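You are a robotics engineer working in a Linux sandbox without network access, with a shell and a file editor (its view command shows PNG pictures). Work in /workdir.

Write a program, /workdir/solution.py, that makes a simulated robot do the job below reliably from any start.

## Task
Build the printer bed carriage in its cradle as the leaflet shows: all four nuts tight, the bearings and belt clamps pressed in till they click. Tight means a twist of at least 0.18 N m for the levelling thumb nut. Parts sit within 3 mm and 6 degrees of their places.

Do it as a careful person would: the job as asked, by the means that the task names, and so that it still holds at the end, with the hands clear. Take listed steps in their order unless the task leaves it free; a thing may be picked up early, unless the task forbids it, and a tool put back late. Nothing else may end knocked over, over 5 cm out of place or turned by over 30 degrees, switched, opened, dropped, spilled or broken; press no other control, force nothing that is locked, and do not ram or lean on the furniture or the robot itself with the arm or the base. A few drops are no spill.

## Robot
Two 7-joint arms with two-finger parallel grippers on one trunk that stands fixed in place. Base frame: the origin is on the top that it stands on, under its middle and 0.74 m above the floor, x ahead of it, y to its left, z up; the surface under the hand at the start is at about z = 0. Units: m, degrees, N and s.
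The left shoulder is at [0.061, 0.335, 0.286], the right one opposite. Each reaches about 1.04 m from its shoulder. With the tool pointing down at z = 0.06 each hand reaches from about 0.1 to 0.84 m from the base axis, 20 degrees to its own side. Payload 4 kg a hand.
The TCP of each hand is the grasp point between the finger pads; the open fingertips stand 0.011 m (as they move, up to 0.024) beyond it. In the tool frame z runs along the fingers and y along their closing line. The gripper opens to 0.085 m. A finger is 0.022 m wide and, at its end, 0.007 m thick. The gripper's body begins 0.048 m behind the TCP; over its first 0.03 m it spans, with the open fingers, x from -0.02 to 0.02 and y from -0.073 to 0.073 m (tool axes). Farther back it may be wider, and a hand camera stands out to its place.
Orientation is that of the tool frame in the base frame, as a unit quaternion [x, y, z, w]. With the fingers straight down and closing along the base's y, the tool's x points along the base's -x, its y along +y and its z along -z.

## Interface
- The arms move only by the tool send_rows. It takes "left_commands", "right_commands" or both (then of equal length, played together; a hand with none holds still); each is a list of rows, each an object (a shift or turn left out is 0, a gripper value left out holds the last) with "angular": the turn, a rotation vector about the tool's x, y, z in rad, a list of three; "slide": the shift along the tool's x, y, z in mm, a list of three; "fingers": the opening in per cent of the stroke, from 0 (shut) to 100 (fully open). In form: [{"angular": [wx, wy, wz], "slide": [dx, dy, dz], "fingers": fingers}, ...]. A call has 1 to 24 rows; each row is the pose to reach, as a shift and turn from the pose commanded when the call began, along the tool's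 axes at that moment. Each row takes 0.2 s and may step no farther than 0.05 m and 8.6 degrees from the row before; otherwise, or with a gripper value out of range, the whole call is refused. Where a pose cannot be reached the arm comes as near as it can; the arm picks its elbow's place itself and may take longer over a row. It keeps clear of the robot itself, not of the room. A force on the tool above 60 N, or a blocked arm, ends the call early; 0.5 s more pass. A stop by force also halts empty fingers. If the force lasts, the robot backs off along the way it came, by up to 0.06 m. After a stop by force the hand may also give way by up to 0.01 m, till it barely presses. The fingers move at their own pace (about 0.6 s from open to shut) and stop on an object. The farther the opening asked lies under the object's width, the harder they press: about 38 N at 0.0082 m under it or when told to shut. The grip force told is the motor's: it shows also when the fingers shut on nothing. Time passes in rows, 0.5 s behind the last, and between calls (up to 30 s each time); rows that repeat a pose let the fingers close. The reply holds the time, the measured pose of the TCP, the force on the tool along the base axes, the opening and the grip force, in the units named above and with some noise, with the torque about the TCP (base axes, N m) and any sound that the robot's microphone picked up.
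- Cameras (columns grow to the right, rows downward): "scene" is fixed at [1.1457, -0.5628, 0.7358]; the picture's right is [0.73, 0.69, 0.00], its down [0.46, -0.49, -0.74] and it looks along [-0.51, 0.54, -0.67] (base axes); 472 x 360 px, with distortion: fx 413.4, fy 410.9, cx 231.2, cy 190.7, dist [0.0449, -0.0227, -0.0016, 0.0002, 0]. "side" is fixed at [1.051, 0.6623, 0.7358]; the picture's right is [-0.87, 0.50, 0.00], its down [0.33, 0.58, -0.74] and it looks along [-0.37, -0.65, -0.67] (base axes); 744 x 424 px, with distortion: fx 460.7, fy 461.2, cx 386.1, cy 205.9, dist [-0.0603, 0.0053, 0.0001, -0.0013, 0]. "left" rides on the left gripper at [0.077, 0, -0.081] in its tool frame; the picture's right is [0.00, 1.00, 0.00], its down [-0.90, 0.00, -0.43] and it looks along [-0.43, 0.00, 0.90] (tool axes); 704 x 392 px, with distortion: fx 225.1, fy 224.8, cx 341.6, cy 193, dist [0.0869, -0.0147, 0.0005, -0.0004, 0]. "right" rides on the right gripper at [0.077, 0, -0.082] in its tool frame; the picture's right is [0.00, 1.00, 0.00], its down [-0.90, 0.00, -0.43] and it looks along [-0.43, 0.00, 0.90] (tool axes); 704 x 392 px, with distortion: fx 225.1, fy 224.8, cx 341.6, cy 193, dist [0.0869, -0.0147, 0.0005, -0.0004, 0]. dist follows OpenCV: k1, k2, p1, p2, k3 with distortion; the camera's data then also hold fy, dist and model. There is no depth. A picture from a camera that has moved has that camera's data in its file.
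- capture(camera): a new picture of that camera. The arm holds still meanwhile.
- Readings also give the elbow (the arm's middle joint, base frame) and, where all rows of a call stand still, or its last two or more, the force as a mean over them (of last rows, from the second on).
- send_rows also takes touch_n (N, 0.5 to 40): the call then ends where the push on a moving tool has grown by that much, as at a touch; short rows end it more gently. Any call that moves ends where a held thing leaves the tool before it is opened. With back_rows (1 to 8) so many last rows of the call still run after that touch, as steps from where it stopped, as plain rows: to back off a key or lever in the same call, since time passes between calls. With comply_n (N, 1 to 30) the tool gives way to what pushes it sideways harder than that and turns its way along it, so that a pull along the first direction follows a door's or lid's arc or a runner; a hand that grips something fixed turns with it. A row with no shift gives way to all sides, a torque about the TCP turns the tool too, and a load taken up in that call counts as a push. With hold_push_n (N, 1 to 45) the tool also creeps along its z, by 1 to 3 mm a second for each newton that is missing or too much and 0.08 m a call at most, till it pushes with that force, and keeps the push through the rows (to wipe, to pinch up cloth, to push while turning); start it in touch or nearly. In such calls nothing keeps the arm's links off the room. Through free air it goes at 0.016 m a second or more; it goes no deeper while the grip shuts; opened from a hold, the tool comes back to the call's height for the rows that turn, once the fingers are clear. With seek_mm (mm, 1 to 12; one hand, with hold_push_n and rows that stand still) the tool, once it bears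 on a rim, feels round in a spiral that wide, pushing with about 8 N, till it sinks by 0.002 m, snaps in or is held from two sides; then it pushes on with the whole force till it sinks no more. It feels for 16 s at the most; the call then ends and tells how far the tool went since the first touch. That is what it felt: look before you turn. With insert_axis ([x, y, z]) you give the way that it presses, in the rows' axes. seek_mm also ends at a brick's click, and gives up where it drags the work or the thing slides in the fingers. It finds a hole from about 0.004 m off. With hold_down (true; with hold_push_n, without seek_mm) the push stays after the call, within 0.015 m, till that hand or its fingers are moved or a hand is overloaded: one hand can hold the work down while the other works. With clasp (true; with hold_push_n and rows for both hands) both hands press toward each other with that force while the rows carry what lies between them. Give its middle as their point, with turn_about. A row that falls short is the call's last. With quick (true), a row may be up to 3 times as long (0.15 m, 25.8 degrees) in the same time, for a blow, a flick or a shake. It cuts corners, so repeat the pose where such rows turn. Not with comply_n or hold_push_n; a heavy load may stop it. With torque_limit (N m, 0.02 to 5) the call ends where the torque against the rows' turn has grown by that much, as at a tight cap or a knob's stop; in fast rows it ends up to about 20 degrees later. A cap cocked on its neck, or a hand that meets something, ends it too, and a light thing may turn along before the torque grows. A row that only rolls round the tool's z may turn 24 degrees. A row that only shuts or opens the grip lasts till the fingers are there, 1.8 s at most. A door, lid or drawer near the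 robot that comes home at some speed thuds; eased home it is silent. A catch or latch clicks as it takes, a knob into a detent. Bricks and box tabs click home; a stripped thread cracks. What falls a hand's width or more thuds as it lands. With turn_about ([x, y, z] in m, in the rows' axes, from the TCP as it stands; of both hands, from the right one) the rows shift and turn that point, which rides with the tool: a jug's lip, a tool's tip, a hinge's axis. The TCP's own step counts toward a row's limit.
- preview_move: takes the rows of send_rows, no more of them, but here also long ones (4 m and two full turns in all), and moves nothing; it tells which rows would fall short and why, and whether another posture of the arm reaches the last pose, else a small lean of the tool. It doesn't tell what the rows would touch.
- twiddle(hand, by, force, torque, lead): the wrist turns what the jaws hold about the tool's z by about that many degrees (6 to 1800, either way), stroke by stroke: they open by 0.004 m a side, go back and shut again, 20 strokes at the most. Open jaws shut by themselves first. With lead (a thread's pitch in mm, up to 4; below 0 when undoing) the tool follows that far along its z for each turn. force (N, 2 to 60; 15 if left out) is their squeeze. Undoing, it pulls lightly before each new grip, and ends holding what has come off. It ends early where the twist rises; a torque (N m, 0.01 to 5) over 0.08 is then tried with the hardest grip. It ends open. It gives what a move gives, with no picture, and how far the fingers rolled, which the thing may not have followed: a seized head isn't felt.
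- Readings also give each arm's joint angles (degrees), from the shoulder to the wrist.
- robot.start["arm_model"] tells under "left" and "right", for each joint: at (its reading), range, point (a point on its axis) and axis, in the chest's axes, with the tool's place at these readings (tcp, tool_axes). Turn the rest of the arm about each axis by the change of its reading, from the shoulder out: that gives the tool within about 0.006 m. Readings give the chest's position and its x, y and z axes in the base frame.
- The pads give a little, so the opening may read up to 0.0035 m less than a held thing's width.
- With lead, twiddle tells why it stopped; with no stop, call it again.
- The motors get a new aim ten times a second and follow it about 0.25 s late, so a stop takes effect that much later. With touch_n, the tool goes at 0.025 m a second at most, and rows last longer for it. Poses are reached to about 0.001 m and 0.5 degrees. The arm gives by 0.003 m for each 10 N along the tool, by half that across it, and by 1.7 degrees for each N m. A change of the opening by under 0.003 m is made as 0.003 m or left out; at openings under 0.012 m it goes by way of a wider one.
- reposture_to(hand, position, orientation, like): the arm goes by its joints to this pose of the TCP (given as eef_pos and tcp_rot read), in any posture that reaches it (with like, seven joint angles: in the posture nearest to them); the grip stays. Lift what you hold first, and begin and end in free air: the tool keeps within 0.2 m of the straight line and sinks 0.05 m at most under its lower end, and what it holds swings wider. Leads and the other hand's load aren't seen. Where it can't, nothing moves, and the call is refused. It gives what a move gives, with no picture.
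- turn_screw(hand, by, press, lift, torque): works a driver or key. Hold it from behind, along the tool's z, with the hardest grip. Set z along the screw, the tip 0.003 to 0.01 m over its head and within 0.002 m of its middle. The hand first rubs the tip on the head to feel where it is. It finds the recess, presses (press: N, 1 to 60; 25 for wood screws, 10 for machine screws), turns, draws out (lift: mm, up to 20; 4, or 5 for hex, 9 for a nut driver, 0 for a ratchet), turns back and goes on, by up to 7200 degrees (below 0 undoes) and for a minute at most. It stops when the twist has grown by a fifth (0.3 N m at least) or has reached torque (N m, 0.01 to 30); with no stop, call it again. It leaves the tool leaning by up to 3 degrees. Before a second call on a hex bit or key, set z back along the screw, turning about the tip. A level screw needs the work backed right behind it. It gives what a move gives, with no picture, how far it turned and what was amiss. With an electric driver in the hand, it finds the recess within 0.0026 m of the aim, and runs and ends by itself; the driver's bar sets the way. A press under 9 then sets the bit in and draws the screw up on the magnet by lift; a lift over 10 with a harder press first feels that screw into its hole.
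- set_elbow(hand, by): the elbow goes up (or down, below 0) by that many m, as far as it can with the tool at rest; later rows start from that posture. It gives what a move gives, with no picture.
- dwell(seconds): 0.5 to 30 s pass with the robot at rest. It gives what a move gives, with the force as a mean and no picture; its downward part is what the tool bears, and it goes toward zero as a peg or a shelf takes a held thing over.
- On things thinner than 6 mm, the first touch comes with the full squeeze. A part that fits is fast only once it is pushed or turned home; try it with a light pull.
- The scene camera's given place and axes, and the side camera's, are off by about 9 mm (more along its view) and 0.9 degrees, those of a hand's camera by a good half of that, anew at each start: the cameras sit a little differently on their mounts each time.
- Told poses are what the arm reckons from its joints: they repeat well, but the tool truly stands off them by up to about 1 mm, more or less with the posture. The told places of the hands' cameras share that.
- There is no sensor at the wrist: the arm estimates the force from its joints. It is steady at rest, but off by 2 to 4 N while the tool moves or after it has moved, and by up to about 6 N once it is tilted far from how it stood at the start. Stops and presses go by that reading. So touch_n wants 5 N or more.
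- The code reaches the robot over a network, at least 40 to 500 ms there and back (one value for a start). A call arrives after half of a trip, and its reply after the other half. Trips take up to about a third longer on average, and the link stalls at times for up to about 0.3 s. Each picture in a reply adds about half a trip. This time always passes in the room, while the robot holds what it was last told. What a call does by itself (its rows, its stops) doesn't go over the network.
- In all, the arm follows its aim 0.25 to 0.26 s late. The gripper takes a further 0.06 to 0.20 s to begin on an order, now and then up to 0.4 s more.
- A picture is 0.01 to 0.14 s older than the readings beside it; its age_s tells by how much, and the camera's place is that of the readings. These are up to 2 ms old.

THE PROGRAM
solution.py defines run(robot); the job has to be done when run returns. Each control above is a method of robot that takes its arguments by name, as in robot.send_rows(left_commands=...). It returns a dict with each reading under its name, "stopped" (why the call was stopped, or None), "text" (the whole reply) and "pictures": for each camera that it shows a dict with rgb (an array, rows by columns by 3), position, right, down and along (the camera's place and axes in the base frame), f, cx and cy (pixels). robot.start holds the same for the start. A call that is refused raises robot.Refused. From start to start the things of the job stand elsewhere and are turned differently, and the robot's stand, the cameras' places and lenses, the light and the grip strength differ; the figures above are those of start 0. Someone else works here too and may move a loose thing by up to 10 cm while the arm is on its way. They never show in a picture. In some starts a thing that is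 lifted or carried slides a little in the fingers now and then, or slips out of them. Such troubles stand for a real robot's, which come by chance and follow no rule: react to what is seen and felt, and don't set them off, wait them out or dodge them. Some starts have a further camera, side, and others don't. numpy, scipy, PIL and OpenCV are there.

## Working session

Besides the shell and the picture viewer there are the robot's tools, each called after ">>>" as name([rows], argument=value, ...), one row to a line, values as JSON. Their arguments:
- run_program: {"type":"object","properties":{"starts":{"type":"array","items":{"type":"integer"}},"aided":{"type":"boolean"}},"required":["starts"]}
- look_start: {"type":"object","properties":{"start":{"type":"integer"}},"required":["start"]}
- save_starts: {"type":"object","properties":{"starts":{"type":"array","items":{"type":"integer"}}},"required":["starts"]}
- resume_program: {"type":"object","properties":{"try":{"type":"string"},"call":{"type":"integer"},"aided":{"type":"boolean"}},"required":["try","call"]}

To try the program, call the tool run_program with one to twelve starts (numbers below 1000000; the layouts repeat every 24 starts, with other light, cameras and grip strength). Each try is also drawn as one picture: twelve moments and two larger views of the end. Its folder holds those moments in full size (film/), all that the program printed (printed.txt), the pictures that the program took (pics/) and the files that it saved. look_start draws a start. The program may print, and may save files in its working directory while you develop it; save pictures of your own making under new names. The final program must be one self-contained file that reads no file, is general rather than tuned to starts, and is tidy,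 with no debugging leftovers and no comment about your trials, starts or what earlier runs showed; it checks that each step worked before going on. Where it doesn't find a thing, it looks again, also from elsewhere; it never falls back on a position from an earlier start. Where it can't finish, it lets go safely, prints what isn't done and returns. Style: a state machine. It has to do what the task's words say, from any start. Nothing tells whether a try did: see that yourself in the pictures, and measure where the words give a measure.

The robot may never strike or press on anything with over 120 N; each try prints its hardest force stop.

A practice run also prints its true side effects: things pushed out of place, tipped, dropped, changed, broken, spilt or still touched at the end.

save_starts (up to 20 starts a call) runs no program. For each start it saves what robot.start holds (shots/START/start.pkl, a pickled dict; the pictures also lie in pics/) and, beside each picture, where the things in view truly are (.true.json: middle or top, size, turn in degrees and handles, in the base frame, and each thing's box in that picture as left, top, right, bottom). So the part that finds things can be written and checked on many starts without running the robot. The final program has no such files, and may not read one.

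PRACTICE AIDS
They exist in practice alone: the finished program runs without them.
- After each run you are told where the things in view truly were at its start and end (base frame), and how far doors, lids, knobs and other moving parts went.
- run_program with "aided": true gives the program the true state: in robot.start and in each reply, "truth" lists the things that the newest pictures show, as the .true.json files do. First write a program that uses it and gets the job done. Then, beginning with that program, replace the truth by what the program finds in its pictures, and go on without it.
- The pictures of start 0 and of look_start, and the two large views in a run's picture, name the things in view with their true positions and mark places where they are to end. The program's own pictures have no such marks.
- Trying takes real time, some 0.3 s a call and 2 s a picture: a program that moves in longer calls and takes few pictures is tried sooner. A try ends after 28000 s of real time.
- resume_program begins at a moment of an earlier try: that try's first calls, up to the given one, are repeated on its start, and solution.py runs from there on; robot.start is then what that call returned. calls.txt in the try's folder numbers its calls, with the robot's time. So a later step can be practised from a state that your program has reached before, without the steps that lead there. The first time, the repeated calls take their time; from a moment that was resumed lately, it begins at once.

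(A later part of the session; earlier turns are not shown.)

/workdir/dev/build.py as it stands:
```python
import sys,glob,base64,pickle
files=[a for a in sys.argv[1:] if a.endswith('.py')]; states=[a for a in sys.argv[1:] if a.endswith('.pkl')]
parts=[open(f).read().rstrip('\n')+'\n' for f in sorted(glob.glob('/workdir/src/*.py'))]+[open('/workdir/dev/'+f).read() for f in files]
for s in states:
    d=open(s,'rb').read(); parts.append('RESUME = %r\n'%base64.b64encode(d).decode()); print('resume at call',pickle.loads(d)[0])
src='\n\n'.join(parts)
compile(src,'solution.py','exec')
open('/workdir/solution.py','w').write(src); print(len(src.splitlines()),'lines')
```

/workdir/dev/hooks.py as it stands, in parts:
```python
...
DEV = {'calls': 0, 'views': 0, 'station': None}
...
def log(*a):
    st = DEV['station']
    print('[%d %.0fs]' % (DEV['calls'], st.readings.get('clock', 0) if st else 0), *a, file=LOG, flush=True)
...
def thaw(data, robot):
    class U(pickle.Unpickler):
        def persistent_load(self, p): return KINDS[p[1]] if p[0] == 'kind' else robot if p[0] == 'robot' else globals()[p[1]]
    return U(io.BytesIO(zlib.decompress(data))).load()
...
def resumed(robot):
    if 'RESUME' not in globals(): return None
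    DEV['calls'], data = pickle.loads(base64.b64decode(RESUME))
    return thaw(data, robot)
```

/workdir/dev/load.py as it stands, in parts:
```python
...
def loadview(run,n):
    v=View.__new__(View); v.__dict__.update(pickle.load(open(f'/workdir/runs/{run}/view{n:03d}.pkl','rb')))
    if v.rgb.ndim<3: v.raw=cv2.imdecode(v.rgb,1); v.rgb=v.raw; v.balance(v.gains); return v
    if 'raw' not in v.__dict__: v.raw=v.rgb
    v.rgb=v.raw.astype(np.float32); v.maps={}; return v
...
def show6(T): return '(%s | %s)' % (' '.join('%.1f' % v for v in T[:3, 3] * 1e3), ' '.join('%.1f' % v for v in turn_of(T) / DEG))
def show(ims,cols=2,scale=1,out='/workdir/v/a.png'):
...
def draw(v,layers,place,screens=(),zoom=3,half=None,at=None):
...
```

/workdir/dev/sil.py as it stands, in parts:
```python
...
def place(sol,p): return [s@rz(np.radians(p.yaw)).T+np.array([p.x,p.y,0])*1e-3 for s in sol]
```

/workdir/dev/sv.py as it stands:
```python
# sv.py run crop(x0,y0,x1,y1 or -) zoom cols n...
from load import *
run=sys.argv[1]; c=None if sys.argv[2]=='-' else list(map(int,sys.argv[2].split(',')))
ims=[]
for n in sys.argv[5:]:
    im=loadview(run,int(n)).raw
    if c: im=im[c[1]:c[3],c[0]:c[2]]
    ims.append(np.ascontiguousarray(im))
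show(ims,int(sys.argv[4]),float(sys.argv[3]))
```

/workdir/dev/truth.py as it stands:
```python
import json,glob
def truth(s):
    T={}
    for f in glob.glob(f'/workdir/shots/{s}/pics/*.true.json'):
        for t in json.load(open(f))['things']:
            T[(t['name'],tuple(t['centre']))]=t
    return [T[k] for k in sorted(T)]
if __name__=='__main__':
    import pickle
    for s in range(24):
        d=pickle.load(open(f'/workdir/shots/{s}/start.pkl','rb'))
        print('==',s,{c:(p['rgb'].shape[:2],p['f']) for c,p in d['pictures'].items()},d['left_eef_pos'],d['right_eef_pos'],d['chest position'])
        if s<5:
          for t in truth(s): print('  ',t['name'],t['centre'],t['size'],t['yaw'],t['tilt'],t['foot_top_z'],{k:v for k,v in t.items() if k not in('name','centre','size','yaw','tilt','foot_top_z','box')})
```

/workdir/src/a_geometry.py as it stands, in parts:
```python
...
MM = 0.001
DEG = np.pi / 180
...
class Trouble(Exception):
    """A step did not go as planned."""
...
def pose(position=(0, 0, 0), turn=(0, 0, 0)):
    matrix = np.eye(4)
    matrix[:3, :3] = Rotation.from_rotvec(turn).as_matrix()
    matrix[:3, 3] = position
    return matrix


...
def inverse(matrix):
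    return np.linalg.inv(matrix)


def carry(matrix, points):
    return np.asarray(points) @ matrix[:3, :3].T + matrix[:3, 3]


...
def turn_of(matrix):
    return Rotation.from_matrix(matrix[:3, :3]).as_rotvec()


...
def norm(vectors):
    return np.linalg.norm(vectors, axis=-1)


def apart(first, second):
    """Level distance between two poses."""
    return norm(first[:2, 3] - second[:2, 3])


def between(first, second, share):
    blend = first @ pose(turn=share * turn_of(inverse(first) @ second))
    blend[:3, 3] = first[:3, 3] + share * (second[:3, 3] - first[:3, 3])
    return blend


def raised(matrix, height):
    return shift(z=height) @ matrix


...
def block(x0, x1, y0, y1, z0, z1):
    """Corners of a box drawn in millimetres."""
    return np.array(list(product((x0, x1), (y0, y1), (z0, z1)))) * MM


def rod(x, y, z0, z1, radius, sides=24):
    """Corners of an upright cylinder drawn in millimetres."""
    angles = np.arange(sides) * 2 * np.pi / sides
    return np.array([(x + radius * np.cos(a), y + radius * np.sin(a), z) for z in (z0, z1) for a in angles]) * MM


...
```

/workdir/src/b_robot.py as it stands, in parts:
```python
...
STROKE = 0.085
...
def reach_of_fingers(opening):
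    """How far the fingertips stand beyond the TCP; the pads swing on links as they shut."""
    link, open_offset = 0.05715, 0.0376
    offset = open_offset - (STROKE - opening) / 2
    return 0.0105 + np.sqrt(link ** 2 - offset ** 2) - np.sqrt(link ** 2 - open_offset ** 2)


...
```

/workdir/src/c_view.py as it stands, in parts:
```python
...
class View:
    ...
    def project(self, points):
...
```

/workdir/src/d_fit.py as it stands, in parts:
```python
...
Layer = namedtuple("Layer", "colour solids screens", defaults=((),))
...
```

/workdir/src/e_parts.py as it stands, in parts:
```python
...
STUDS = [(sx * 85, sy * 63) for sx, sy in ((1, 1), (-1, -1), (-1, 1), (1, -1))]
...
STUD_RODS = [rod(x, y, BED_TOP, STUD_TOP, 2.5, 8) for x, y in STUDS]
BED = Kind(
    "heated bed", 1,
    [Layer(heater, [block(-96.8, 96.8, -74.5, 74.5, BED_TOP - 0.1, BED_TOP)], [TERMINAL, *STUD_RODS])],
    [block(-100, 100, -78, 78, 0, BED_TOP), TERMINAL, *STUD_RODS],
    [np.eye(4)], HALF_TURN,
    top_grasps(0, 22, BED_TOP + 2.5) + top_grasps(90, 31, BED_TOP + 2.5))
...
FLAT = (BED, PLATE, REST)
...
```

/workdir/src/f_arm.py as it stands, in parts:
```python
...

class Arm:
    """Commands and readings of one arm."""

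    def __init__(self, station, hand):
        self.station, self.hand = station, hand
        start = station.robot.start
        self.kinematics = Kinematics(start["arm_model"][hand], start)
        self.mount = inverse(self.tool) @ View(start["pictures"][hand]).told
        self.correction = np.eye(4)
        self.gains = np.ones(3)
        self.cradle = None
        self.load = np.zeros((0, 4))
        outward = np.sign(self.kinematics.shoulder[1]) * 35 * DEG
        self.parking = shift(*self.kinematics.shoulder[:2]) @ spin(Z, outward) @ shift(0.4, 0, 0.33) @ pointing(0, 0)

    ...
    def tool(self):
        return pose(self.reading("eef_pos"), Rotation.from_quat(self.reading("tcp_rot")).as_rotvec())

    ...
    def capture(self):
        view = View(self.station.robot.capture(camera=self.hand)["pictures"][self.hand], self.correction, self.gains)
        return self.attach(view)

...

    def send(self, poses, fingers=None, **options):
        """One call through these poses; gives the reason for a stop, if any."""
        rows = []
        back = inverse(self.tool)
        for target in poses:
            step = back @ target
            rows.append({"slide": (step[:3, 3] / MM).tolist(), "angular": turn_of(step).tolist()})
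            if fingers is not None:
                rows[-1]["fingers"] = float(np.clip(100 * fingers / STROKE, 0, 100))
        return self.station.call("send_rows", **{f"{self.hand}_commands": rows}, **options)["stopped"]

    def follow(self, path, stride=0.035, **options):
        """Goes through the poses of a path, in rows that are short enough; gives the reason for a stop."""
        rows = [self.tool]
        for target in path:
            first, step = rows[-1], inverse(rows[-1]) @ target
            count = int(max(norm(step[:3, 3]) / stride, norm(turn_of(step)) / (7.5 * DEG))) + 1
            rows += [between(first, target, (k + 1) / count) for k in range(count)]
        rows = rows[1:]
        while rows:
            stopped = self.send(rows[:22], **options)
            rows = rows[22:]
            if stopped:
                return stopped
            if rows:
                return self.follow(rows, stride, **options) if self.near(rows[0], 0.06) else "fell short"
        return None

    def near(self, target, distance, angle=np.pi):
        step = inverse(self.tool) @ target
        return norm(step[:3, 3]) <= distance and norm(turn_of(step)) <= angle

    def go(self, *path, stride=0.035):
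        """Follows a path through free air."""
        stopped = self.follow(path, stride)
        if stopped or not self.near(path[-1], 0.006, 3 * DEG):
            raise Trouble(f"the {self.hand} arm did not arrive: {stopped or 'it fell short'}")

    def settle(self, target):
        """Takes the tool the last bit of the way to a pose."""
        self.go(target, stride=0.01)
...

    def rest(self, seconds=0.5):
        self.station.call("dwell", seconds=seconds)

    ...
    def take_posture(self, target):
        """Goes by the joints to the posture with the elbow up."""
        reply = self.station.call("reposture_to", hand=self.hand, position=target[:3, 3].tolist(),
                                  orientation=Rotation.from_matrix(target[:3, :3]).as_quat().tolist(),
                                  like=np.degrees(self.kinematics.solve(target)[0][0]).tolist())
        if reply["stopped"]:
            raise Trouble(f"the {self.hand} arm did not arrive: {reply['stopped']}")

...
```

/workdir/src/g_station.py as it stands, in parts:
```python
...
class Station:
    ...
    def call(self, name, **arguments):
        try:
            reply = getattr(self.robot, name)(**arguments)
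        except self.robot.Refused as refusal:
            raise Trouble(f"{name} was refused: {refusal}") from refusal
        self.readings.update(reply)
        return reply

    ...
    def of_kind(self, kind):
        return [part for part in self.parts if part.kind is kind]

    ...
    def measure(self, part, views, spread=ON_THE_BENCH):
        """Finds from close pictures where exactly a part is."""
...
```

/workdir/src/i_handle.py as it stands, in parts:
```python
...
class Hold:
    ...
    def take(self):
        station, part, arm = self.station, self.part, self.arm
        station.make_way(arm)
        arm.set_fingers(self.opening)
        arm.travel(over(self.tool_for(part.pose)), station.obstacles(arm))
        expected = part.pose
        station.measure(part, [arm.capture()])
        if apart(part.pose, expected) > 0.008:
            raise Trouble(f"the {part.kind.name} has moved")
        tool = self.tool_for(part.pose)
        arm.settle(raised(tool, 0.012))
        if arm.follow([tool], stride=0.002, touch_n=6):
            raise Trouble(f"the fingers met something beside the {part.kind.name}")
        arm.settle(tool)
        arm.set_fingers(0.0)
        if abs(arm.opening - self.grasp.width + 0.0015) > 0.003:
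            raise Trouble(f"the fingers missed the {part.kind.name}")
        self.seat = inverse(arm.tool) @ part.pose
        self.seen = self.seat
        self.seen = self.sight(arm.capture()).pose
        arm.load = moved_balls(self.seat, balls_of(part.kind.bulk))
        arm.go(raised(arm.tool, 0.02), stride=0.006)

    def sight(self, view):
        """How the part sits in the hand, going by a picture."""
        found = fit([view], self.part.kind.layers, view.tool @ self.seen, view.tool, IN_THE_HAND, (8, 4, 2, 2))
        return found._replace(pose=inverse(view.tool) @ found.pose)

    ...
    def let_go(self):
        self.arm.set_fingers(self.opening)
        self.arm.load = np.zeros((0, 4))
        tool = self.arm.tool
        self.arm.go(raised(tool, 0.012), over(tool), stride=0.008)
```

```bash
cd /workdir && grep -v send_rows runs/010_start0/log.txt | sed 's/^\[[0-9]* [0-9]*s\] //' | tr -s ' '
```

```text
[0. 0. 0.] 1 0 moved [ 0.1 0.5 -0.6] off [ 0.1 0.5 -0.6] turn [-0.11 -0. -0.01]
[0. 0. 0.] 1 0 moved [0.1 0. 0.1] off [ 0.2 0.5 -0.5] turn [-0.11 -0. -0.01]
[0. 0. 5.] 1 0 moved [-0.2 -0.2 5.3] off [ 0. 0.3 -0.2] turn [-0.11 -0. -0.01]
[0. 0. 0.] 1 0 moved [ 0.1 0. -0.2] off [ 0.1 0.3 -0.4] turn [-0.11 -0. -0.01]
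[0. 0. 0.] 1 0 moved [0. 0. 0.] off [ 0.1 0.3 -0.4] turn [-0.11 -0. -0.01]
[0. 0. 5.] 1 0 moved [0.6 0.8 4.7] off [ 0.7 1.1 -0.7] turn [ 0. -0. -0.]
[ 0. 0. -5.] 1 0 moved [-0.4 -0.2 -4.8] off [ 0.3 0.9 -0.5] turn [-0.11 -0.11 -0.01]
[ 0. 0. -5.] 1 0 moved [-0.1 -0.2 -4.7] off [ 0.2 0.7 -0.2] turn [-0.11 -0. -0.01]
[0. 0. 5.] 1 0 moved [ 0. -0.1 4.9] off [ 0.2 0.6 -0.3] turn [-0.11 -0. -0.01]
[ 0. 0. -5.] 1 0 moved [ 0.2 0.1 -5. ] off [ 0.4 0.7 -0.3] turn [-0.11 -0. -0.01]
[0. 0. 0.3] 1 0 moved [-0.2 0. 0. ] off [ 0.2 0.7 -0.6] turn [-0.11 -0. -0.01]
[0. 0. 0.3] 1 0 moved [0. 0. 0.] off [ 0.2 0.7 -0.9] turn [-0.11 -0. -0.01]
[0. 0. 0.3] 1 0 moved [ 0. 0. -0.1] off [ 0.2 0.7 -1.3] turn [-0.11 -0. -0.01]
[0. 0. 0.3] 1 0 moved [0. 0. 1.5] off [ 0.2 0.7 -0.1] turn [-0.11 -0. -0.01]
[0. 0. 0.3] 1 0 moved [ 0. 0. -0.2] off [ 0.2 0.7 -0.6] turn [-0.11 -0. -0.01]
[ 0. 0. -0.3] 1 0 moved [0. 0. 0.] off [ 0.2 0.7 -0.3] turn [-0.11 -0. -0.01]
[ 0. 0. -0.3] 1 0 moved [0. 0. 0.] off [ 0.2 0.7 -0. ] turn [-0.11 -0. -0.01]
[ 0. 0. -0.3] 1 0 moved [-0.3 -0.2 -1.2] off [-0.1 0.5 -0.9] turn [-0.11 -0. -0.01]
[ 0. 0. -0.3] 1 0 moved [0. 0. 0.1] off [-0.1 0.5 -0.5] turn [-0.11 -0. -0.01]
[ 0. 0. -0.3] 1 0 moved [-0.1 0. 0. ] off [-0.2 0.5 -0.2] turn [-0.11 -0. -0.01]
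[0.3 0. 0. ] 1 0 moved [0.1 0. 0. ] off [-0.4 0.5 -0.2] turn [-0.11 -0. -0.01]
[0.3 0. 0. ] 1 0 moved [0. 0. 0.] off [-0.7 0.5 -0.2] turn [-0.11 -0. -0.01]
[0.3 0. 0. ] 1 0 moved [ 1.3 -0.2 -0.5] off [ 0.3 0.3 -0.7] turn [-0.13 -0.11 0.1 ]
[0.3 0. 0. ] 1 0 moved [0.1 0.1 0.4] off [ 0.1 0.4 -0.3] turn [ 0. -0. -0.]
[0.3 0. 0. ] 1 0 moved [0. 0. 0.] off [-0.2 0.4 -0.3] turn [ 0. -0. -0.]
[-0.3 0. 0. ] 1 0 moved [-0.1 0. -0.1] off [ 0. 0.4 -0.4] turn [ 0. -0. -0.]
[-0.3 0. 0. ] 1 0 moved [0.1 0. 0.1] off [ 0.4 0.4 -0.3] turn [ 0. -0. -0.]
[-0.3 0. 0. ] 1 0 moved [0. 0. 0.] off [ 0.7 0.4 -0.3] turn [ 0. -0. -0.]
[-0.3 0. 0. ] 1 0 moved [-1. 0.5 0. ] off [ 0. 0.9 -0.3] turn [ 0. -0. -0.]
[-0.3 0. 0. ] 1 0 moved [ 0. -0.7 -0.7] off [ 0.3 0.2 -1. ] turn [ 0. -0. -0.]
[0. 0.3 0. ] 1 0 moved [0. 0. 0.1] off [ 0.3 -0.1 -0.9] turn [ 0. -0. -0.]
[0. 0.3 0. ] 1 0 moved [-0.6 0.9 0.1] off [-0.3 0.5 -0.8] turn [ 0. -0. -0.]
[0. 0.3 0. ] 1 0 moved [ 0.6 0.3 -0.3] off [ 0.3 0.5 -1.1] turn [-0.01 -0.11 0.11]
[0. 0.3 0. ] 1 0 moved [0.1 0.1 0.6] off [ 0.4 0.3 -0.5] turn [ 0. -0. -0.]
[0. 0.3 0. ] 1 0 moved [ 0. -0.1 -0.1] off [ 0.4 -0.1 -0.6] turn [ 0. -0. -0.]
[ 0. -0.3 0. ] 1 0 moved [-0.1 0.1 0. ] off [ 0.3 0.3 -0.6] turn [ 0. -0. -0.]
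[ 0. -0.3 0. ] 1 0 moved [0. 0. 0.] off [ 0.3 0.6 -0.6] turn [ 0. -0. -0.]
[ 0. -0.3 0. ] 1 0 moved [0.1 0. 0. ] off [ 0.4 0.9 -0.6] turn [ 0. -0. -0.]
[ 0. -0.3 0. ] 1 0 moved [-0.1 0. 0. ] off [ 0.3 1.2 -0.6] turn [ 0. -0. -0.]
[ 0. -0.3 0. ] 1 0 moved [ 0.3 -1.5 0.3] off [ 0.6 0. -0.3] turn [ 0. -0. -0.]
[3. 0. 0.] 1 0 moved [ 2.6 0.4 -0.9] off [ 0.2 0.4 -1.2] turn [-0.13 -0.11 0.1 ]
[-3. 0. 0.] 1 0 moved [-2.8 0.3 1.2] off [0.4 0.7 0. ] turn [-0.13 -0. 0.1 ]
[3. 0. 0.] 1 0 moved [ 2.8 -0.4 -0.3] off [ 0.2 0.3 -0.3] turn [-0.13 -0. 0.1 ]
[-3. 0. 0.] 1 0 moved [-2.8 0.2 0.3] off [0.4 0.5 0. ] turn [-0.13 -0. 0.1 ]
[0. 3. 0.] 1 0 moved [-0.1 2.8 -0.4] off [ 0.3 0.3 -0.4] turn [-0.13 -0. 0.1 ]
[ 0. -3. 0.] 1 0 moved [-0.1 -2.6 0. ] off [ 0.2 0.7 -0.4] turn [-0.01 0. 0.11]
[0. 3. 0.] 1 0 moved [-0.1 2.8 -0.4] off [ 0.1 0.5 -0.8] turn [-0.13 -0. 0.1 ]
[ 0. -3. 0.] 1 0 moved [ 0.1 -2.8 0.4] off [ 0.2 0.7 -0.4] turn [-0.01 0. 0.11]
[ 0. 0. 10.] 10 0 moved [ 0.4 0.2 10.3] off [ 0.6 0.9 -0.1] turn [-0.13 -0. 0.1 ]
[ 0. 0. -10.] 10 0 moved [ -0.7 -0.4 -10.1] off [-0.1 0.5 -0.2] turn [-0.13 -0. 0.1 ]
[ 0. 0. 10.] 10 0 moved [ 0. 0.1 10. ] off [-0.1 0.6 -0.2] turn [-0.13 -0. 0.1 ]
[ 0. 0. -10.] 10 0 moved [ 0.4 0. -11. ] off [ 0.3 0.6 -1.2] turn [-0.13 -0. 0.1 ]
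[ 0. 0. 10.] 2 10 moved [-0.1 0. 10.9] off [ 0.2 0.6 -0.3] turn [-0.13 -0. 0.1 ]
[ 0. 0. -10.] 2 10 moved [ 0.1 -0.1 -10.3] off [ 0.3 0.5 -0.6] turn [-0.13 -0. 0.1 ]
[ 0. 0. 10.] 2 10 moved [ 0. 0.2 10.1] off [ 0.3 0.7 -0.5] turn [-0.13 -0. 0.1 ]
[ 0. 0. -10.] 2 10 moved [ 0. -0.2 -10.5] off [ 0.3 0.5 -1. ] turn [-0.13 -0. 0.1 ]
dwell None {'seconds': 3} 
[ 0.3 0.5 -1. ]
dwell None {'seconds': 3} 
[ 0.3 0.5 -1. ]
dwell None {'seconds': 3} 
[ 0.3 0.5 -1. ]
```

```bash
cd /workdir
python3 - <<'EOF'
p='/workdir/src/f_arm.py'; s=open(p).read()
s=s.replace('''class Arm:
    """Commands and readings of one arm."""''','''class Arm:
    """Commands and readings of one arm; `aim` is the pose that the tool was last told to hold."""''')
s=s.replace('''        self.correction = np.eye(4)
        self.gains''','''        self.aim = self.tool
        self.correction = np.eye(4)
        self.gains''')
a=s.index('    def send(self'); b=s.index('    def rest(self')
s=s[:a]+'''    def send(self, poses, fingers=None, **options):
        """One call through these poses; gives the reason for a stop, if any."""
        rows = []
        back = inverse(self.aim)
        for target, opening in zip(poses, np.broadcast_to(fingers, len(poses))):
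            step = back @ target
            rows.append({"slide": (step[:3, 3] / MM).tolist(), "angular": turn_of(step).tolist()})
            if opening is not None:
                rows[-1]["fingers"] = float(np.clip(100 * opening / STROKE, 0, 100))
        stopped = self.station.call("send_rows", **{f"{self.hand}_commands": rows}, **options)["stopped"]
        lost = stopped or {"hold_push_n", "comply_n"} & set(options) or not self.near(poses[-1], 0.015)
        self.aim = self.tool if lost else poses[-1]
        return stopped

    def follow(self, path, stride=0.035, **options):
        """Goes through the poses of a path, in rows that are short enough; gives the reason for a stop."""
        rows = [self.aim]
        for target in path:
            first, step = rows[-1], inverse(rows[-1]) @ target
            count = int(max(norm(step[:3, 3]) / stride, norm(turn_of(step)) / (7.5 * DEG))) + 1
            rows += [between(first, target, (k + 1) / count) for k in range(count)]
        for index in range(1, len(rows), 24):
            stopped = self.send(rows[index:index + 24], **options)
            if stopped or not self.near(rows[index:index + 24][-1], 0.015):
                return stopped or "it fell short"
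        return None

    def near(self, target, distance, angle=np.pi):
        step = inverse(self.tool) @ target
        return norm(step[:3, 3]) <= distance and norm(turn_of(step)) <= angle

    def go(self, *path, stride=0.035):
        """Follows a path through free air, where the readings tell how well the aim is known."""
        stopped = self.follow(path, stride)
        arrived = not stopped and self.near(path[-1], 0.006, 3 * DEG)
        self.aim = between(self.aim, self.tool, 0.35 if self.near(self.aim, 0.0015) else 1.0)
        if not arrived:
            raise Trouble(f"the {self.hand} arm did not arrive: {stopped or 'it fell short'}")

    def settle(self, target):
        """Takes the tool exactly over a place. The joints stick in small steps, so each new try is from higher up."""
        self.go(target, stride=0.01)
        for _ in range(4):
            if apart(self.tool, target) < 0.35 * MM and self.near(target, MM, 0.2 * DEG):
                break
            self.go(raised(target, 0.003), target)

    def set_fingers(self, opening):
        self.send([self.aim], fingers=opening)

'''+s[b:]
s=s.replace('''        if reply["stopped"]:
            raise Trouble(f"the {self.hand} arm did not arrive: {reply['stopped']}")''','''        self.aim = self.tool if reply["stopped"] else target
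        if reply["stopped"]:
            raise Trouble(f"the {self.hand} arm did not arrive: {reply['stopped']}")''')
open(p,'w').write(s)
p='/workdir/src/i_handle.py'; s=open(p).read()
s=s.replace('''        arm.settle(tool)
        arm.set_fingers(0.0)''','''        arm.set_fingers(0.0)''')
s=s.replace('''        self.seat = inverse(arm.tool) @ part.pose
        self.seen = self.seat
        self.seen = self.sight(arm.capture()).pose
''','''        self.seat = pose((inverse(arm.tool) @ tool)[:3, 3] * (1, 0, 1)) @ self.seat
        self.seen = self.seat
        self.seen = self.sight(arm.capture()).pose
        if part.kind in FLAT:
            self.seat = self.seen
''')
s=s.replace("arm.go(raised(arm.tool, 0.02), stride=0.006)","arm.go(raised(tool, 0.02), stride=0.006)")
s=s.replace('''        tool = self.arm.tool
        self.arm.go''','''        tool = self.arm.aim
        self.arm.go''')
open(p,'w').write(s)
p='/workdir/dev/hooks.py'; s=open(p).read()
s=s.replace('''    return thaw(data, robot)
''','''    obj = thaw(data, robot)
    st = obj[0] if isinstance(obj, tuple) else getattr(obj, 'station', obj)
    for a in st.arms:
        if not hasattr(a, 'aim'): a.aim = a.tool
    DEV['station'] = st
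    return obj
''')
open(p,'w').write(s)
EOF
python3 dev/build.py hooks.py x_first.py runs/009_start0/state_bed.pkl
```

```text
resume at call 66
1443 lines
```

>>> resume_program(try="009_start0", call=66, aided=true)

```text
start 0: the program ran to its end; ended at 167 s after 24 calls; force stops 0; side effects: none; picture: runs/011_start0/film.png
truly, at the start (base frame, m): heated bed middle [0.745, -0.249, 0.017], turned 92.0 degrees; levelling spring middle [0.621, -0.111, 0.01], turned -41.0 degrees; levelling spring middle [0.575, 0.116, 0.01], turned -86.0 degrees; levelling spring middle [0.595, -0.251, 0.01], turned 16.0 degrees; levelling spring middle [0.542, -0.29, 0.01], turned -25.0 degrees; carriage plate middle [0.687, 0.358, 0.009], turned 1.0 degrees; levelling thumb nut middle [0.493, 0.234, 0.007], turned 101.0 degrees; levelling thumb nut middle [0.474, 0.076, 0.007], turned 55.0 degrees; levelling thumb nut middle [0.498, 0.39, 0.007], turned -35.0 degrees; levelling thumb nut middle [0.517, 0.164, 0.007], turned 167.0 degrees; linear bearing middle [0.472, -0.034, 0.008], turned 153.0 degrees; belt clamp middle [0.839, 0.19, 0.008], turned 72.0 degrees; linear bearing middle [0.491, -0.374, 0.008], turned 101.0 degrees; belt clamp middle [0.565, -0.025, 0.008], turned -10.0 degrees; leaflet middle [0.288, 0.066, 0.133], turned 91.0 degrees; bearing rest middle [0.505, -0.145, 0.006], turned 90.0 degrees
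truly, at the end (base frame, m): heated bed middle [0.691, 0.07, 0.027], turned 90.0 degrees; levelling spring middle [0.621, -0.111, 0.01], turned -41.0 degrees; levelling spring middle [0.62, 0.141, 0.019], turned 149.0 degrees; levelling spring middle [0.595, -0.251, 0.01], turned 16.0 degrees; levelling spring middle [0.542, -0.29, 0.01], turned -25.0 degrees; carriage plate middle [0.687, 0.358, 0.009], turned 1.0 degrees; levelling thumb nut middle [0.493, 0.234, 0.007], turned 101.0 degrees; levelling thumb nut middle [0.474, 0.076, 0.007], turned 55.0 degrees; levelling thumb nut middle [0.498, 0.39, 0.007], turned -35.0 degrees; levelling thumb nut middle [0.517, 0.164, 0.007], turned 167.0 degrees; linear bearing middle [0.472, -0.034, 0.008], turned 153.0 degrees; belt clamp middle [0.839, 0.19, 0.008], turned 72.0 degrees; linear bearing middle [0.491, -0.374, 0.008], turned 101.0 degrees; belt clamp middle [0.565, -0.025, 0.008], turned -10.0 degrees; leaflet middle [0.288, 0.066, 0.133], turned 91.0 degrees; bearing rest middle [0.505, -0.145, 0.006], turned 90.0 degrees
spring 29.99943482134148
n run
    say('spring', h.lower(place, 0.033) * 1e3); finish(st, h, place)
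                                                ~~~~~~^^^^^^^^^^^^^^
  File "solution.py", line 1414, in finish
    st.measure(h.part, [h.arm.capture()])
    ~~~~~~~~~~^^^^^^^^^^^^^^^^^^^^^^^^^^^
  File "solution.py", line 1349, in _dev_measure
    try: r = _measure(self, part, views, *a, **k)
             ~~~~~~~~^^^^^^^^^^^^^^^^^^^^^^^^^^^^
  File "solution.py", line 1145, in measure
    raise Trouble(f"the {part.kind.name} is not where it should be")
<run_path>.Trouble: the levelling spring is not where it should be
```

```bash
cd /workdir && grep -v '^ ' runs/011_start0/log.txt | cut -c1-220 | head -40; cd dev; cat > t_v.py <<'EOF'
from load import *
v=loadview('011_start0',3); st=thaw(v.state); bed=st.of_kind(BED)[0]
before=bed.pose
f=st.measure(bed,[v]); print(show6(bed.pose),f.support)
ims=[draw(v,[*BED.layers,Layer(grey,STUD_RODS)],bed.pose,zoom=2)]
ims.append(draw(v,[Layer(grey,[rod(x,y,4,34,2.5) for x,y in STUDS])],bed.pose,zoom=8,half=(88,49),at=np.array([348,220])))
show(ims,1)
EOF
python3 t_v.py
```

```text
[66 126s] CHECKPOINT start 66
[67 132s] send_rows right 24  [ 598.3 -423.   267.4] F [ 0.9 -1.3 -0.9] T [0.4  0.29 0.01] w39.6 g0  
[68 135s] send_rows right 15  [ 384.6 -556.6  331.6] F [2.4 0.  1.1] T [0.13 0.38 0.07] w39.6 g0  
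[69 137s] send_rows left 1  [388.3 558.6 329.9] F [ 1.3 -2.2  0. ] T [0.26 0.24 0.06] w19.9 g0  
[70 142s] send_rows left 24  [585.7 212.8 130.7] F [0.6 0.4 2.1] T [-0.09  0.18  0.01] w19.9 g0  
[71 144s] send_rows left 6  [573.2 115.1  78.7] F [-1.1  0.4  0.1] T [-0.15 -0.03  0.08] w19.9 g0  
[72 144s] view 1 left
[72 144s] measure levelling spring sup 0.93 n 27 moved (-0.6 -0.4 -0.0 | -0.0 0.0 -0.0) mid [573.1  115.01  10.  ] yaw 0.4 truth ([0.575, 0.116, 0.01], -86.0, 0)
[73 146s] send_rows left 4  [573.4 114.4  43.9] F [0.3 0.9 2.8] T [-0.25  0.11 -0.01] w19.9 g0  
[74 146s] send_rows left 2  [573.  114.8  43.9] F [0.9 0.  2. ] T [-0.15  0.21 -0.02] w19.9 g0  
[75 148s] send_rows left 7 {'touch_n': 6} [573.  115.2  32.1] F [ 0.9 -0.6  2.1] T [-0.03  0.16  0.09] w19.9 g0  
[76 150s] send_rows left 1  [573.  115.2  32.2] F [ 0.9 -0.6  2.4] T [-0.03  0.13  0.09] w12.0 g38  
[77 150s] view 2 left
[78 151s] send_rows left 4  [572.7 115.5  52.5] F [ 0.5 -0.6  0.8] T [-0.01  0.12 -0.07] w12.0 g38  
[79 157s] send_rows left 24  [628.  153.2  86.2] F [ 0.3 -2.7  0.7] T [0.3  0.09 0.07] w12.0 g38  
[80 157s] send_rows left 1  [628.3 153.7  86.5] F [ 0.1 -2.2  0.2] T [0.27 0.05 0.04] w12.0 g38  
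[81 157s] view 3 left
[81 157s] seat levelling spring sup 1.00 n 13 slip (0.6 -0.1 1.0 | 0.1 -2.8 -0.0) seen-seat (1.8 -0.2 2.7 | 0.4 -3.1 0.0)
[81 157s] measure heated bed sup 0.88 n 140 moved (-2.6 -0.7 0.0 | 0.0 -0.0 -0.0) mid [688.6   68.06  27.  ] yaw 90.1 truth ([0.691, 0.07, 0.027], 90.0, 0)
[82 158s] send_rows left 1  [625.3 153.1  79.1] F [ 0.  -2.6  1. ] T [0.18 0.07 0.06] w12.0 g38  
[83 159s] send_rows left 2  [625.9 153.2  79.5] F [ 0.8 -1.7  1.2] T [0.08 0.14 0.03] w12.0 g38  
[84 160s] send_rows left 2  [625.6 153.1  79.4] F [ 1.  -1.3  2.5] T [0.09 0.24 0.  ] w12.0 g38  
[85 161s] send_rows left 2  [625.5 152.9  78.9] F [0.5 0.  2.8] T [-0.12  0.17  0.04] w12.0 g38  
[86 162s] send_rows left 2  [625.1 152.7  78.8] F [1.4 0.  1.8] T [-0.12  0.24 -0.02] w12.0 g38  
[87 164s] send_rows left 24 {'touch_n': 6} [625.8 152.9  76.2] F [-0.2 -0.8  2.2] T [0.02 0.12 0.02] w12.0 g37 stopped in row 7 (left hand): the force on the tool changed by as much as was asked; the commanded pose now l
[87 164s] spring 29.99943482134148
[88 165s] send_rows left 1  [625.8 152.9  76.1] F [ 0.  -0.9  1.6] T [0.02 0.1  0.01] w20.4 g0  
[89 167s] send_rows left 7  [625.4 153.3 123.1] F [-0.6  0.3  0.2] T [-0.19 -0.09 -0.02] w20.4 g0  
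[90 167s] view 4 left
[90 167s] measure failed the levelling spring is not where it should be
[90 167s] Traceback (most recent call last):
<run_path>.Trouble: the levelling spring is not where it should be

(688.6 68.1 10.0 | -0.0 -0.0 90.1) 0.875
```

View /workdir/v/a.png

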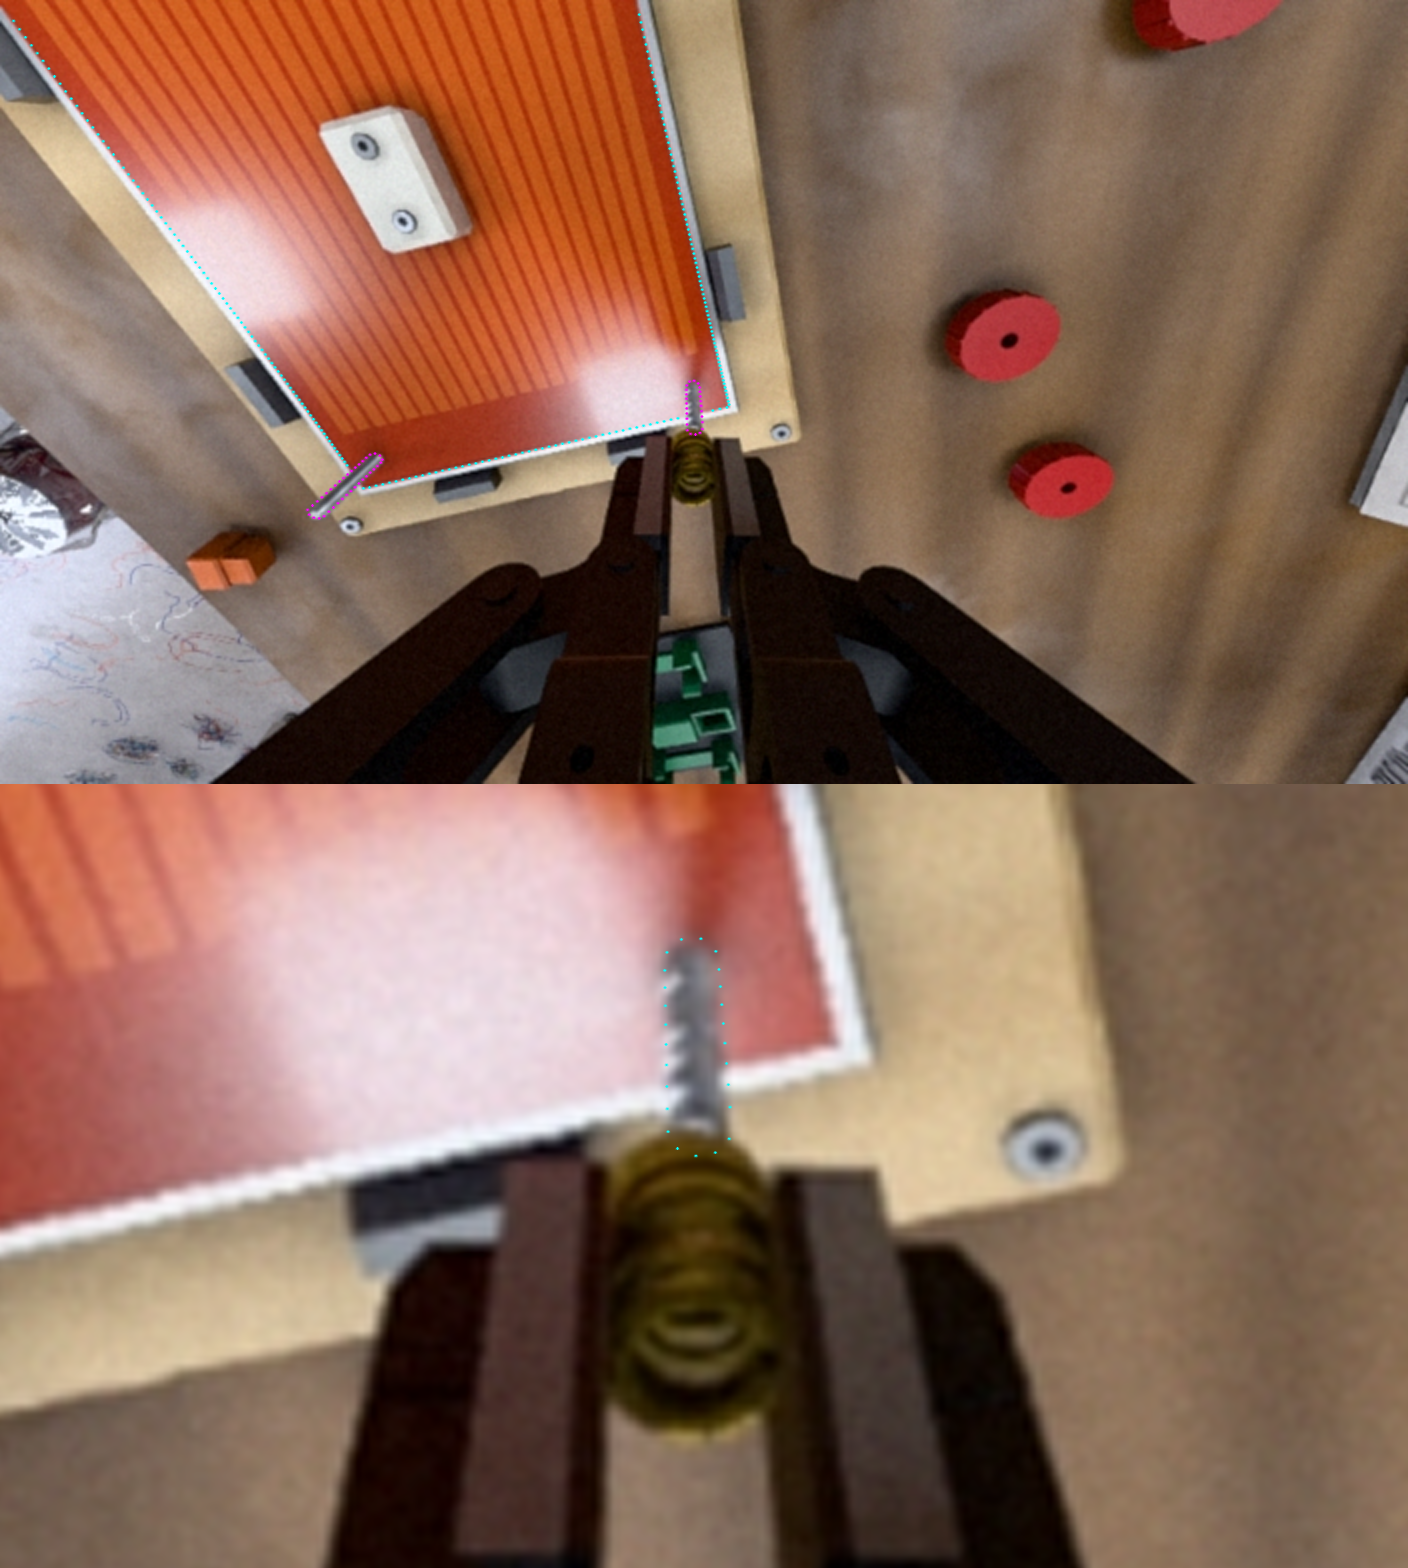

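```bash
cd /workdir/dev; cat > t_v.py <<'EOF'
from load import *
ims=[]
for run,n,op in (('011_start0',3,12),('009_start0',17,31.9),('009_start0',19,19.9),('009_start0',18,39.6)):
    v=loadview(run,n); st=thaw(v.state); a=[a for a in st.arms if a.hand==v.hand][0]
    print(v.hand,show6(a.correction),show6(a.mount),show6(a.cradle))
    tip=reach_of_fingers(op*MM)/MM
    pads=[block(-11,11,s*op/2,s*(op/2+7),tip-37.5,tip) for s in(1,-1)]
    v.screens=[]
    ims.append(draw(v,[Layer(grey,pads)],v.tool,zoom=6,half=(64,56),at=np.array([346,260])))
show(ims,2)
EOF
python3 t_v.py
```

```text
left (-2.6 1.7 5.1 | -0.5 0.3 -0.5) (77.8 -0.9 -81.5 | -19.9 -20.0 88.3) (688.7 68.6 0.0 | 0.0 0.0 89.9)
right (1.4 -2.0 0.8 | 0.3 0.3 -0.1) (76.2 -0.4 -82.0 | -19.9 -20.0 88.4) (690.0 68.8 0.0 | 0.0 0.0 90.0)
left (-2.6 1.7 5.1 | -0.5 0.3 -0.5) (77.8 -0.9 -81.5 | -19.9 -20.0 88.3) (688.7 68.6 0.0 | 0.0 0.0 89.9)
right (1.4 -2.0 0.8 | 0.3 0.3 -0.1) (76.2 -0.4 -82.0 | -19.9 -20.0 88.4) (690.0 68.8 0.0 | 0.0 0.0 90.0)
```

View /workdir/v/a.png

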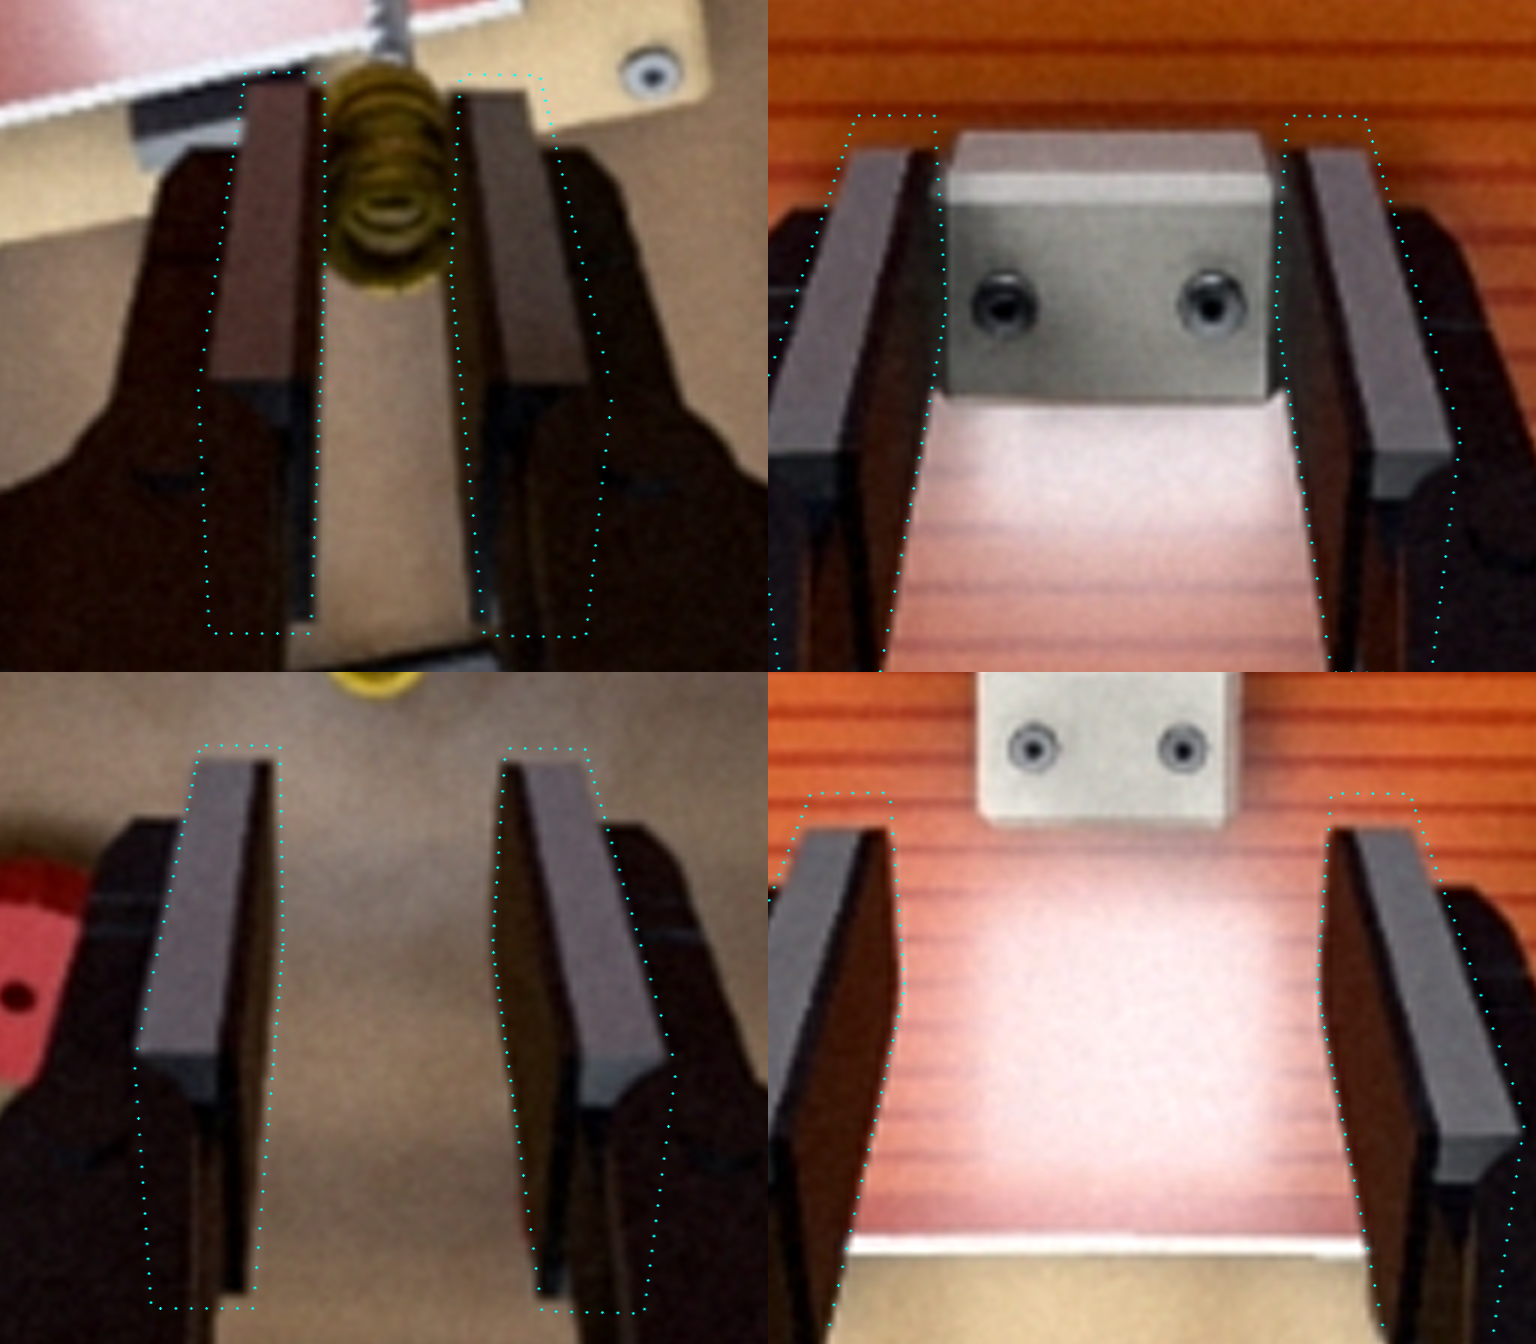

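```bash
cd /workdir/dev; cat > t_v.py <<'EOF'
from load import *
v=loadview('011_start0',3); st=thaw(v.state); bed=st.of_kind(BED)[0]
st.measure(bed,[v])
print(show6(v.tool), v.tool[:3,0])
for x,y in STUDS: 
    p=carry(bed.pose,(x*MM,y*MM,34*MM)); print(p*1e3,carry(inverse(v.tool),p)*1e3,v.project(p))
print(v.project(carry(v.tool,[(0,0,0.03),(0,0,0.035),(0,0,0.01)])))
EOF
python3 t_v.py; python3 sv.py 011_start0 250,130,440,300 4 2 1 4
```

```text
(626.6 154.1 86.9 | 109.9 -142.3 -0.3) [-0.253 -0.968  0.002]
[625.483 152.967  44.   ] [ 1.285  0.598 42.891] [346.971 213.612]
[751.723 -16.855  44.002] [ 133.719 -164.438   42.29 ] [-160.208 -143.515]
[625.723 -17.033  43.999] [165.713 -42.57   42.935] [ 200.098 -309.971]
[751.483 153.145  44.002] [ -30.709 -121.271   42.246] [157.595 255.871]
[[346.348 227.234]
 [346.194 222.383]
 [347.099 250.698]]
```

```bash
cd /workdir/dev; cat > t_v.py <<'EOF'
from load import *
for run,ns in (('009_start0',range(1,23)),('011_start0',range(1,5))):
  for n in ns:
    v=loadview(run,n); st=thaw(v.state); a=[a for a in st.arms if a.hand==v.hand][0]
    print(n,v.hand,show6(inverse(a.tool)@v.told),'world diff',(v.tool[:3,3]-a.tool[:3,3])*1e3, np.round(np.degrees(a.joints)))
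EOF
python3 t_v.py; cat ../runs/009_start0/pics/$(ls ../runs/009_start0/pics | grep json | head -3 | tail -1) | head -c 900; ls ../runs/009_start0/pics | head -8
```

```text
1 left (76.2 -0.8 -81.5 | -19.9 -20.1 88.4) world diff [-0.447 -1.681  0.214] [ 25.  55.   6.  54.  -5.  67. -97.]
2 left (75.9 -0.0 -82.1 | -20.0 -20.1 88.3) world diff [-1.19  -2.007  0.63 ] [ 24.  54.  -2.  49.   5.  73. -64.]
3 left (76.1 1.1 -81.9 | -20.0 -20.0 88.4) world diff [-2.432 -1.128  0.355] [23. 57. -0. 55.  0. 63.  0.]
4 left (77.5 1.0 -81.4 | -20.0 -19.9 88.5) world diff [-1.997  0.094 -0.149] [21. 54. -1. 49. -2. 73. 62.]
5 left (78.0 -0.0 -82.1 | -19.9 -19.9 88.4) world diff [-1.014  0.322  0.417] [20. 55. -8. 54.  7. 66. 96.]
6 left (76.4 0.6 -82.0 | -20.1 -19.9 88.4) world diff [-1.706 -1.701  0.018] [-4. 29. -0. 88. -2. 41.  6.]
7 left (76.8 1.1 -82.1 | -20.1 -20.0 88.4) world diff [-1.837 -1.673  0.249] [-27.   6. -11. 122. -19.  34.  45.]
8 right (76.1 0.4 -81.7 | -20.0 -20.2 88.4) world diff [0.712 0.116 0.052] [ 32.  60.  -0.  43.   0.  67. 100.]
9 right (76.5 0.4 -81.4 | -20.1 -20.1 88.3) world diff [ 0.948  0.014 -0.098] [ 27.  54.   1.  50. -11.  64.  70.]
10 right (76.8 0.8 -81.5 | -20.1 -20.1 88.4) world diff [ 0.973 -0.818 -0.162] [32. 63.  0. 43. -0. 65.  0.]
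11 right (77.7 0.3 -81.4 | -20.0 -19.9 88.4) world diff [ 0.867 -1.37  -0.247] [ 38.  54.   1.  51.   9.  63. -68.]
12 right (77.6 -0.4 -81.8 | -20.0 -19.9 88.4) world diff [ 0.468 -1.357 -0.238] [ 34.  60.   4.  43.  -4.  67. -98.]
13 right (77.4 0.6 -81.5 | -20.0 -20.0 88.3) world diff [ 1.078 -1.118  0.057] [  5.  31. -10.  86.  15.  43. -22.]
14 right (77.5 0.4 -81.7 | -20.0 -20.0 88.3) world diff [ 1.091 -0.944  0.317] [ 10.   6. -10. 122.  16.  32. -32.]
15 right (77.5 0.5 -81.4 | -20.1 -20.0 88.3) world diff [ 1.169 -1.09  -0.129] [  2.  53. -11.  69.  15.  44. -16.]
16 right (77.4 0.8 -81.2 | -20.1 -20.0 88.4) world diff [ 1.149 -1.335 -0.303] [  2.  58. -10.  69.  16.  40. -16.]
17 right (77.2 0.5 -81.5 | -20.0 -20.0 88.4) world diff [ 0.968 -1.021 -0.105] [ 35.  64.  -4.  45.  15.  59. -42.]
18 right (77.7 0.2 -81.3 | -20.1 -20.0 88.5) world diff [ 1.398 -0.615 -0.147] [ 35.  62.  -4.  45.  14.  61. -42.]
19 left (76.2 0.5 -82.0 | -20.1 -20.0 88.4) world diff [-1.773 -1.528  0.688] [ 19.  46.  -6.  80.   5.  53. -27.]
20 left (75.7 0.8 -82.3 | -20.0 -19.9 88.4) world diff [-2.106 -1.754  0.784] [ 20.  51.  -5.  82.   6.  48. -27.]
21 left (77.7 0.4 -81.8 | -19.9 -19.8 88.5) world diff [-1.318  0.29   0.186] [  3.  54. -30.  69.  28.  63.  70.]
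22 left (77.6 0.4 -81.9 | -20.0 -19.8 88.4) world diff [-1.29   0.431  0.274] [  3.  52. -31.  68.  26.  67.  71.]
1 left (76.3 1.1 -81.7 | -20.1 -20.1 88.5) world diff [-1.738 -1.938  0.446] [ 19.  47.  -6.  80.   5.  53. -27.]
2 left (76.1 0.9 -81.6 | -20.1 -20.1 88.4) world diff [-1.966 -1.801  0.374] [ 20.  51.  -5.  82.   6.  48. -27.]
3 left (77.9 0.9 -81.8 | -19.9 -20.0 88.4) world diff [-1.695  0.371  0.385] [  3.  54. -30.  69.  27.  64.  70.]
4 left (77.7 0.6 -81.9 | -19.8 -19.8 88.3) world diff [-1.46   0.309  0.243] [  3.  51. -31.  68.  26.  67.  71.]
{"position": [1.1457, -0.5628, 0.7358], "right": [0.726, 0.6877, 0.0], "down": [0.4622, -0.488, -0.7404], "along": [-0.5092, 0.5376, -0.6721], "f": 413.4, "cx": 231.2, "cy": 190.7, "fy": 410.9, "dist": [0.0449, -0.0227, -0.0016, 0.0002, 0], "model": "radial", "age_s": 0.12}000_left.json
000_left.png
000_right.json
000_right.png
000_scene.json
000_scene.png
000_side.json
000_side.png
```

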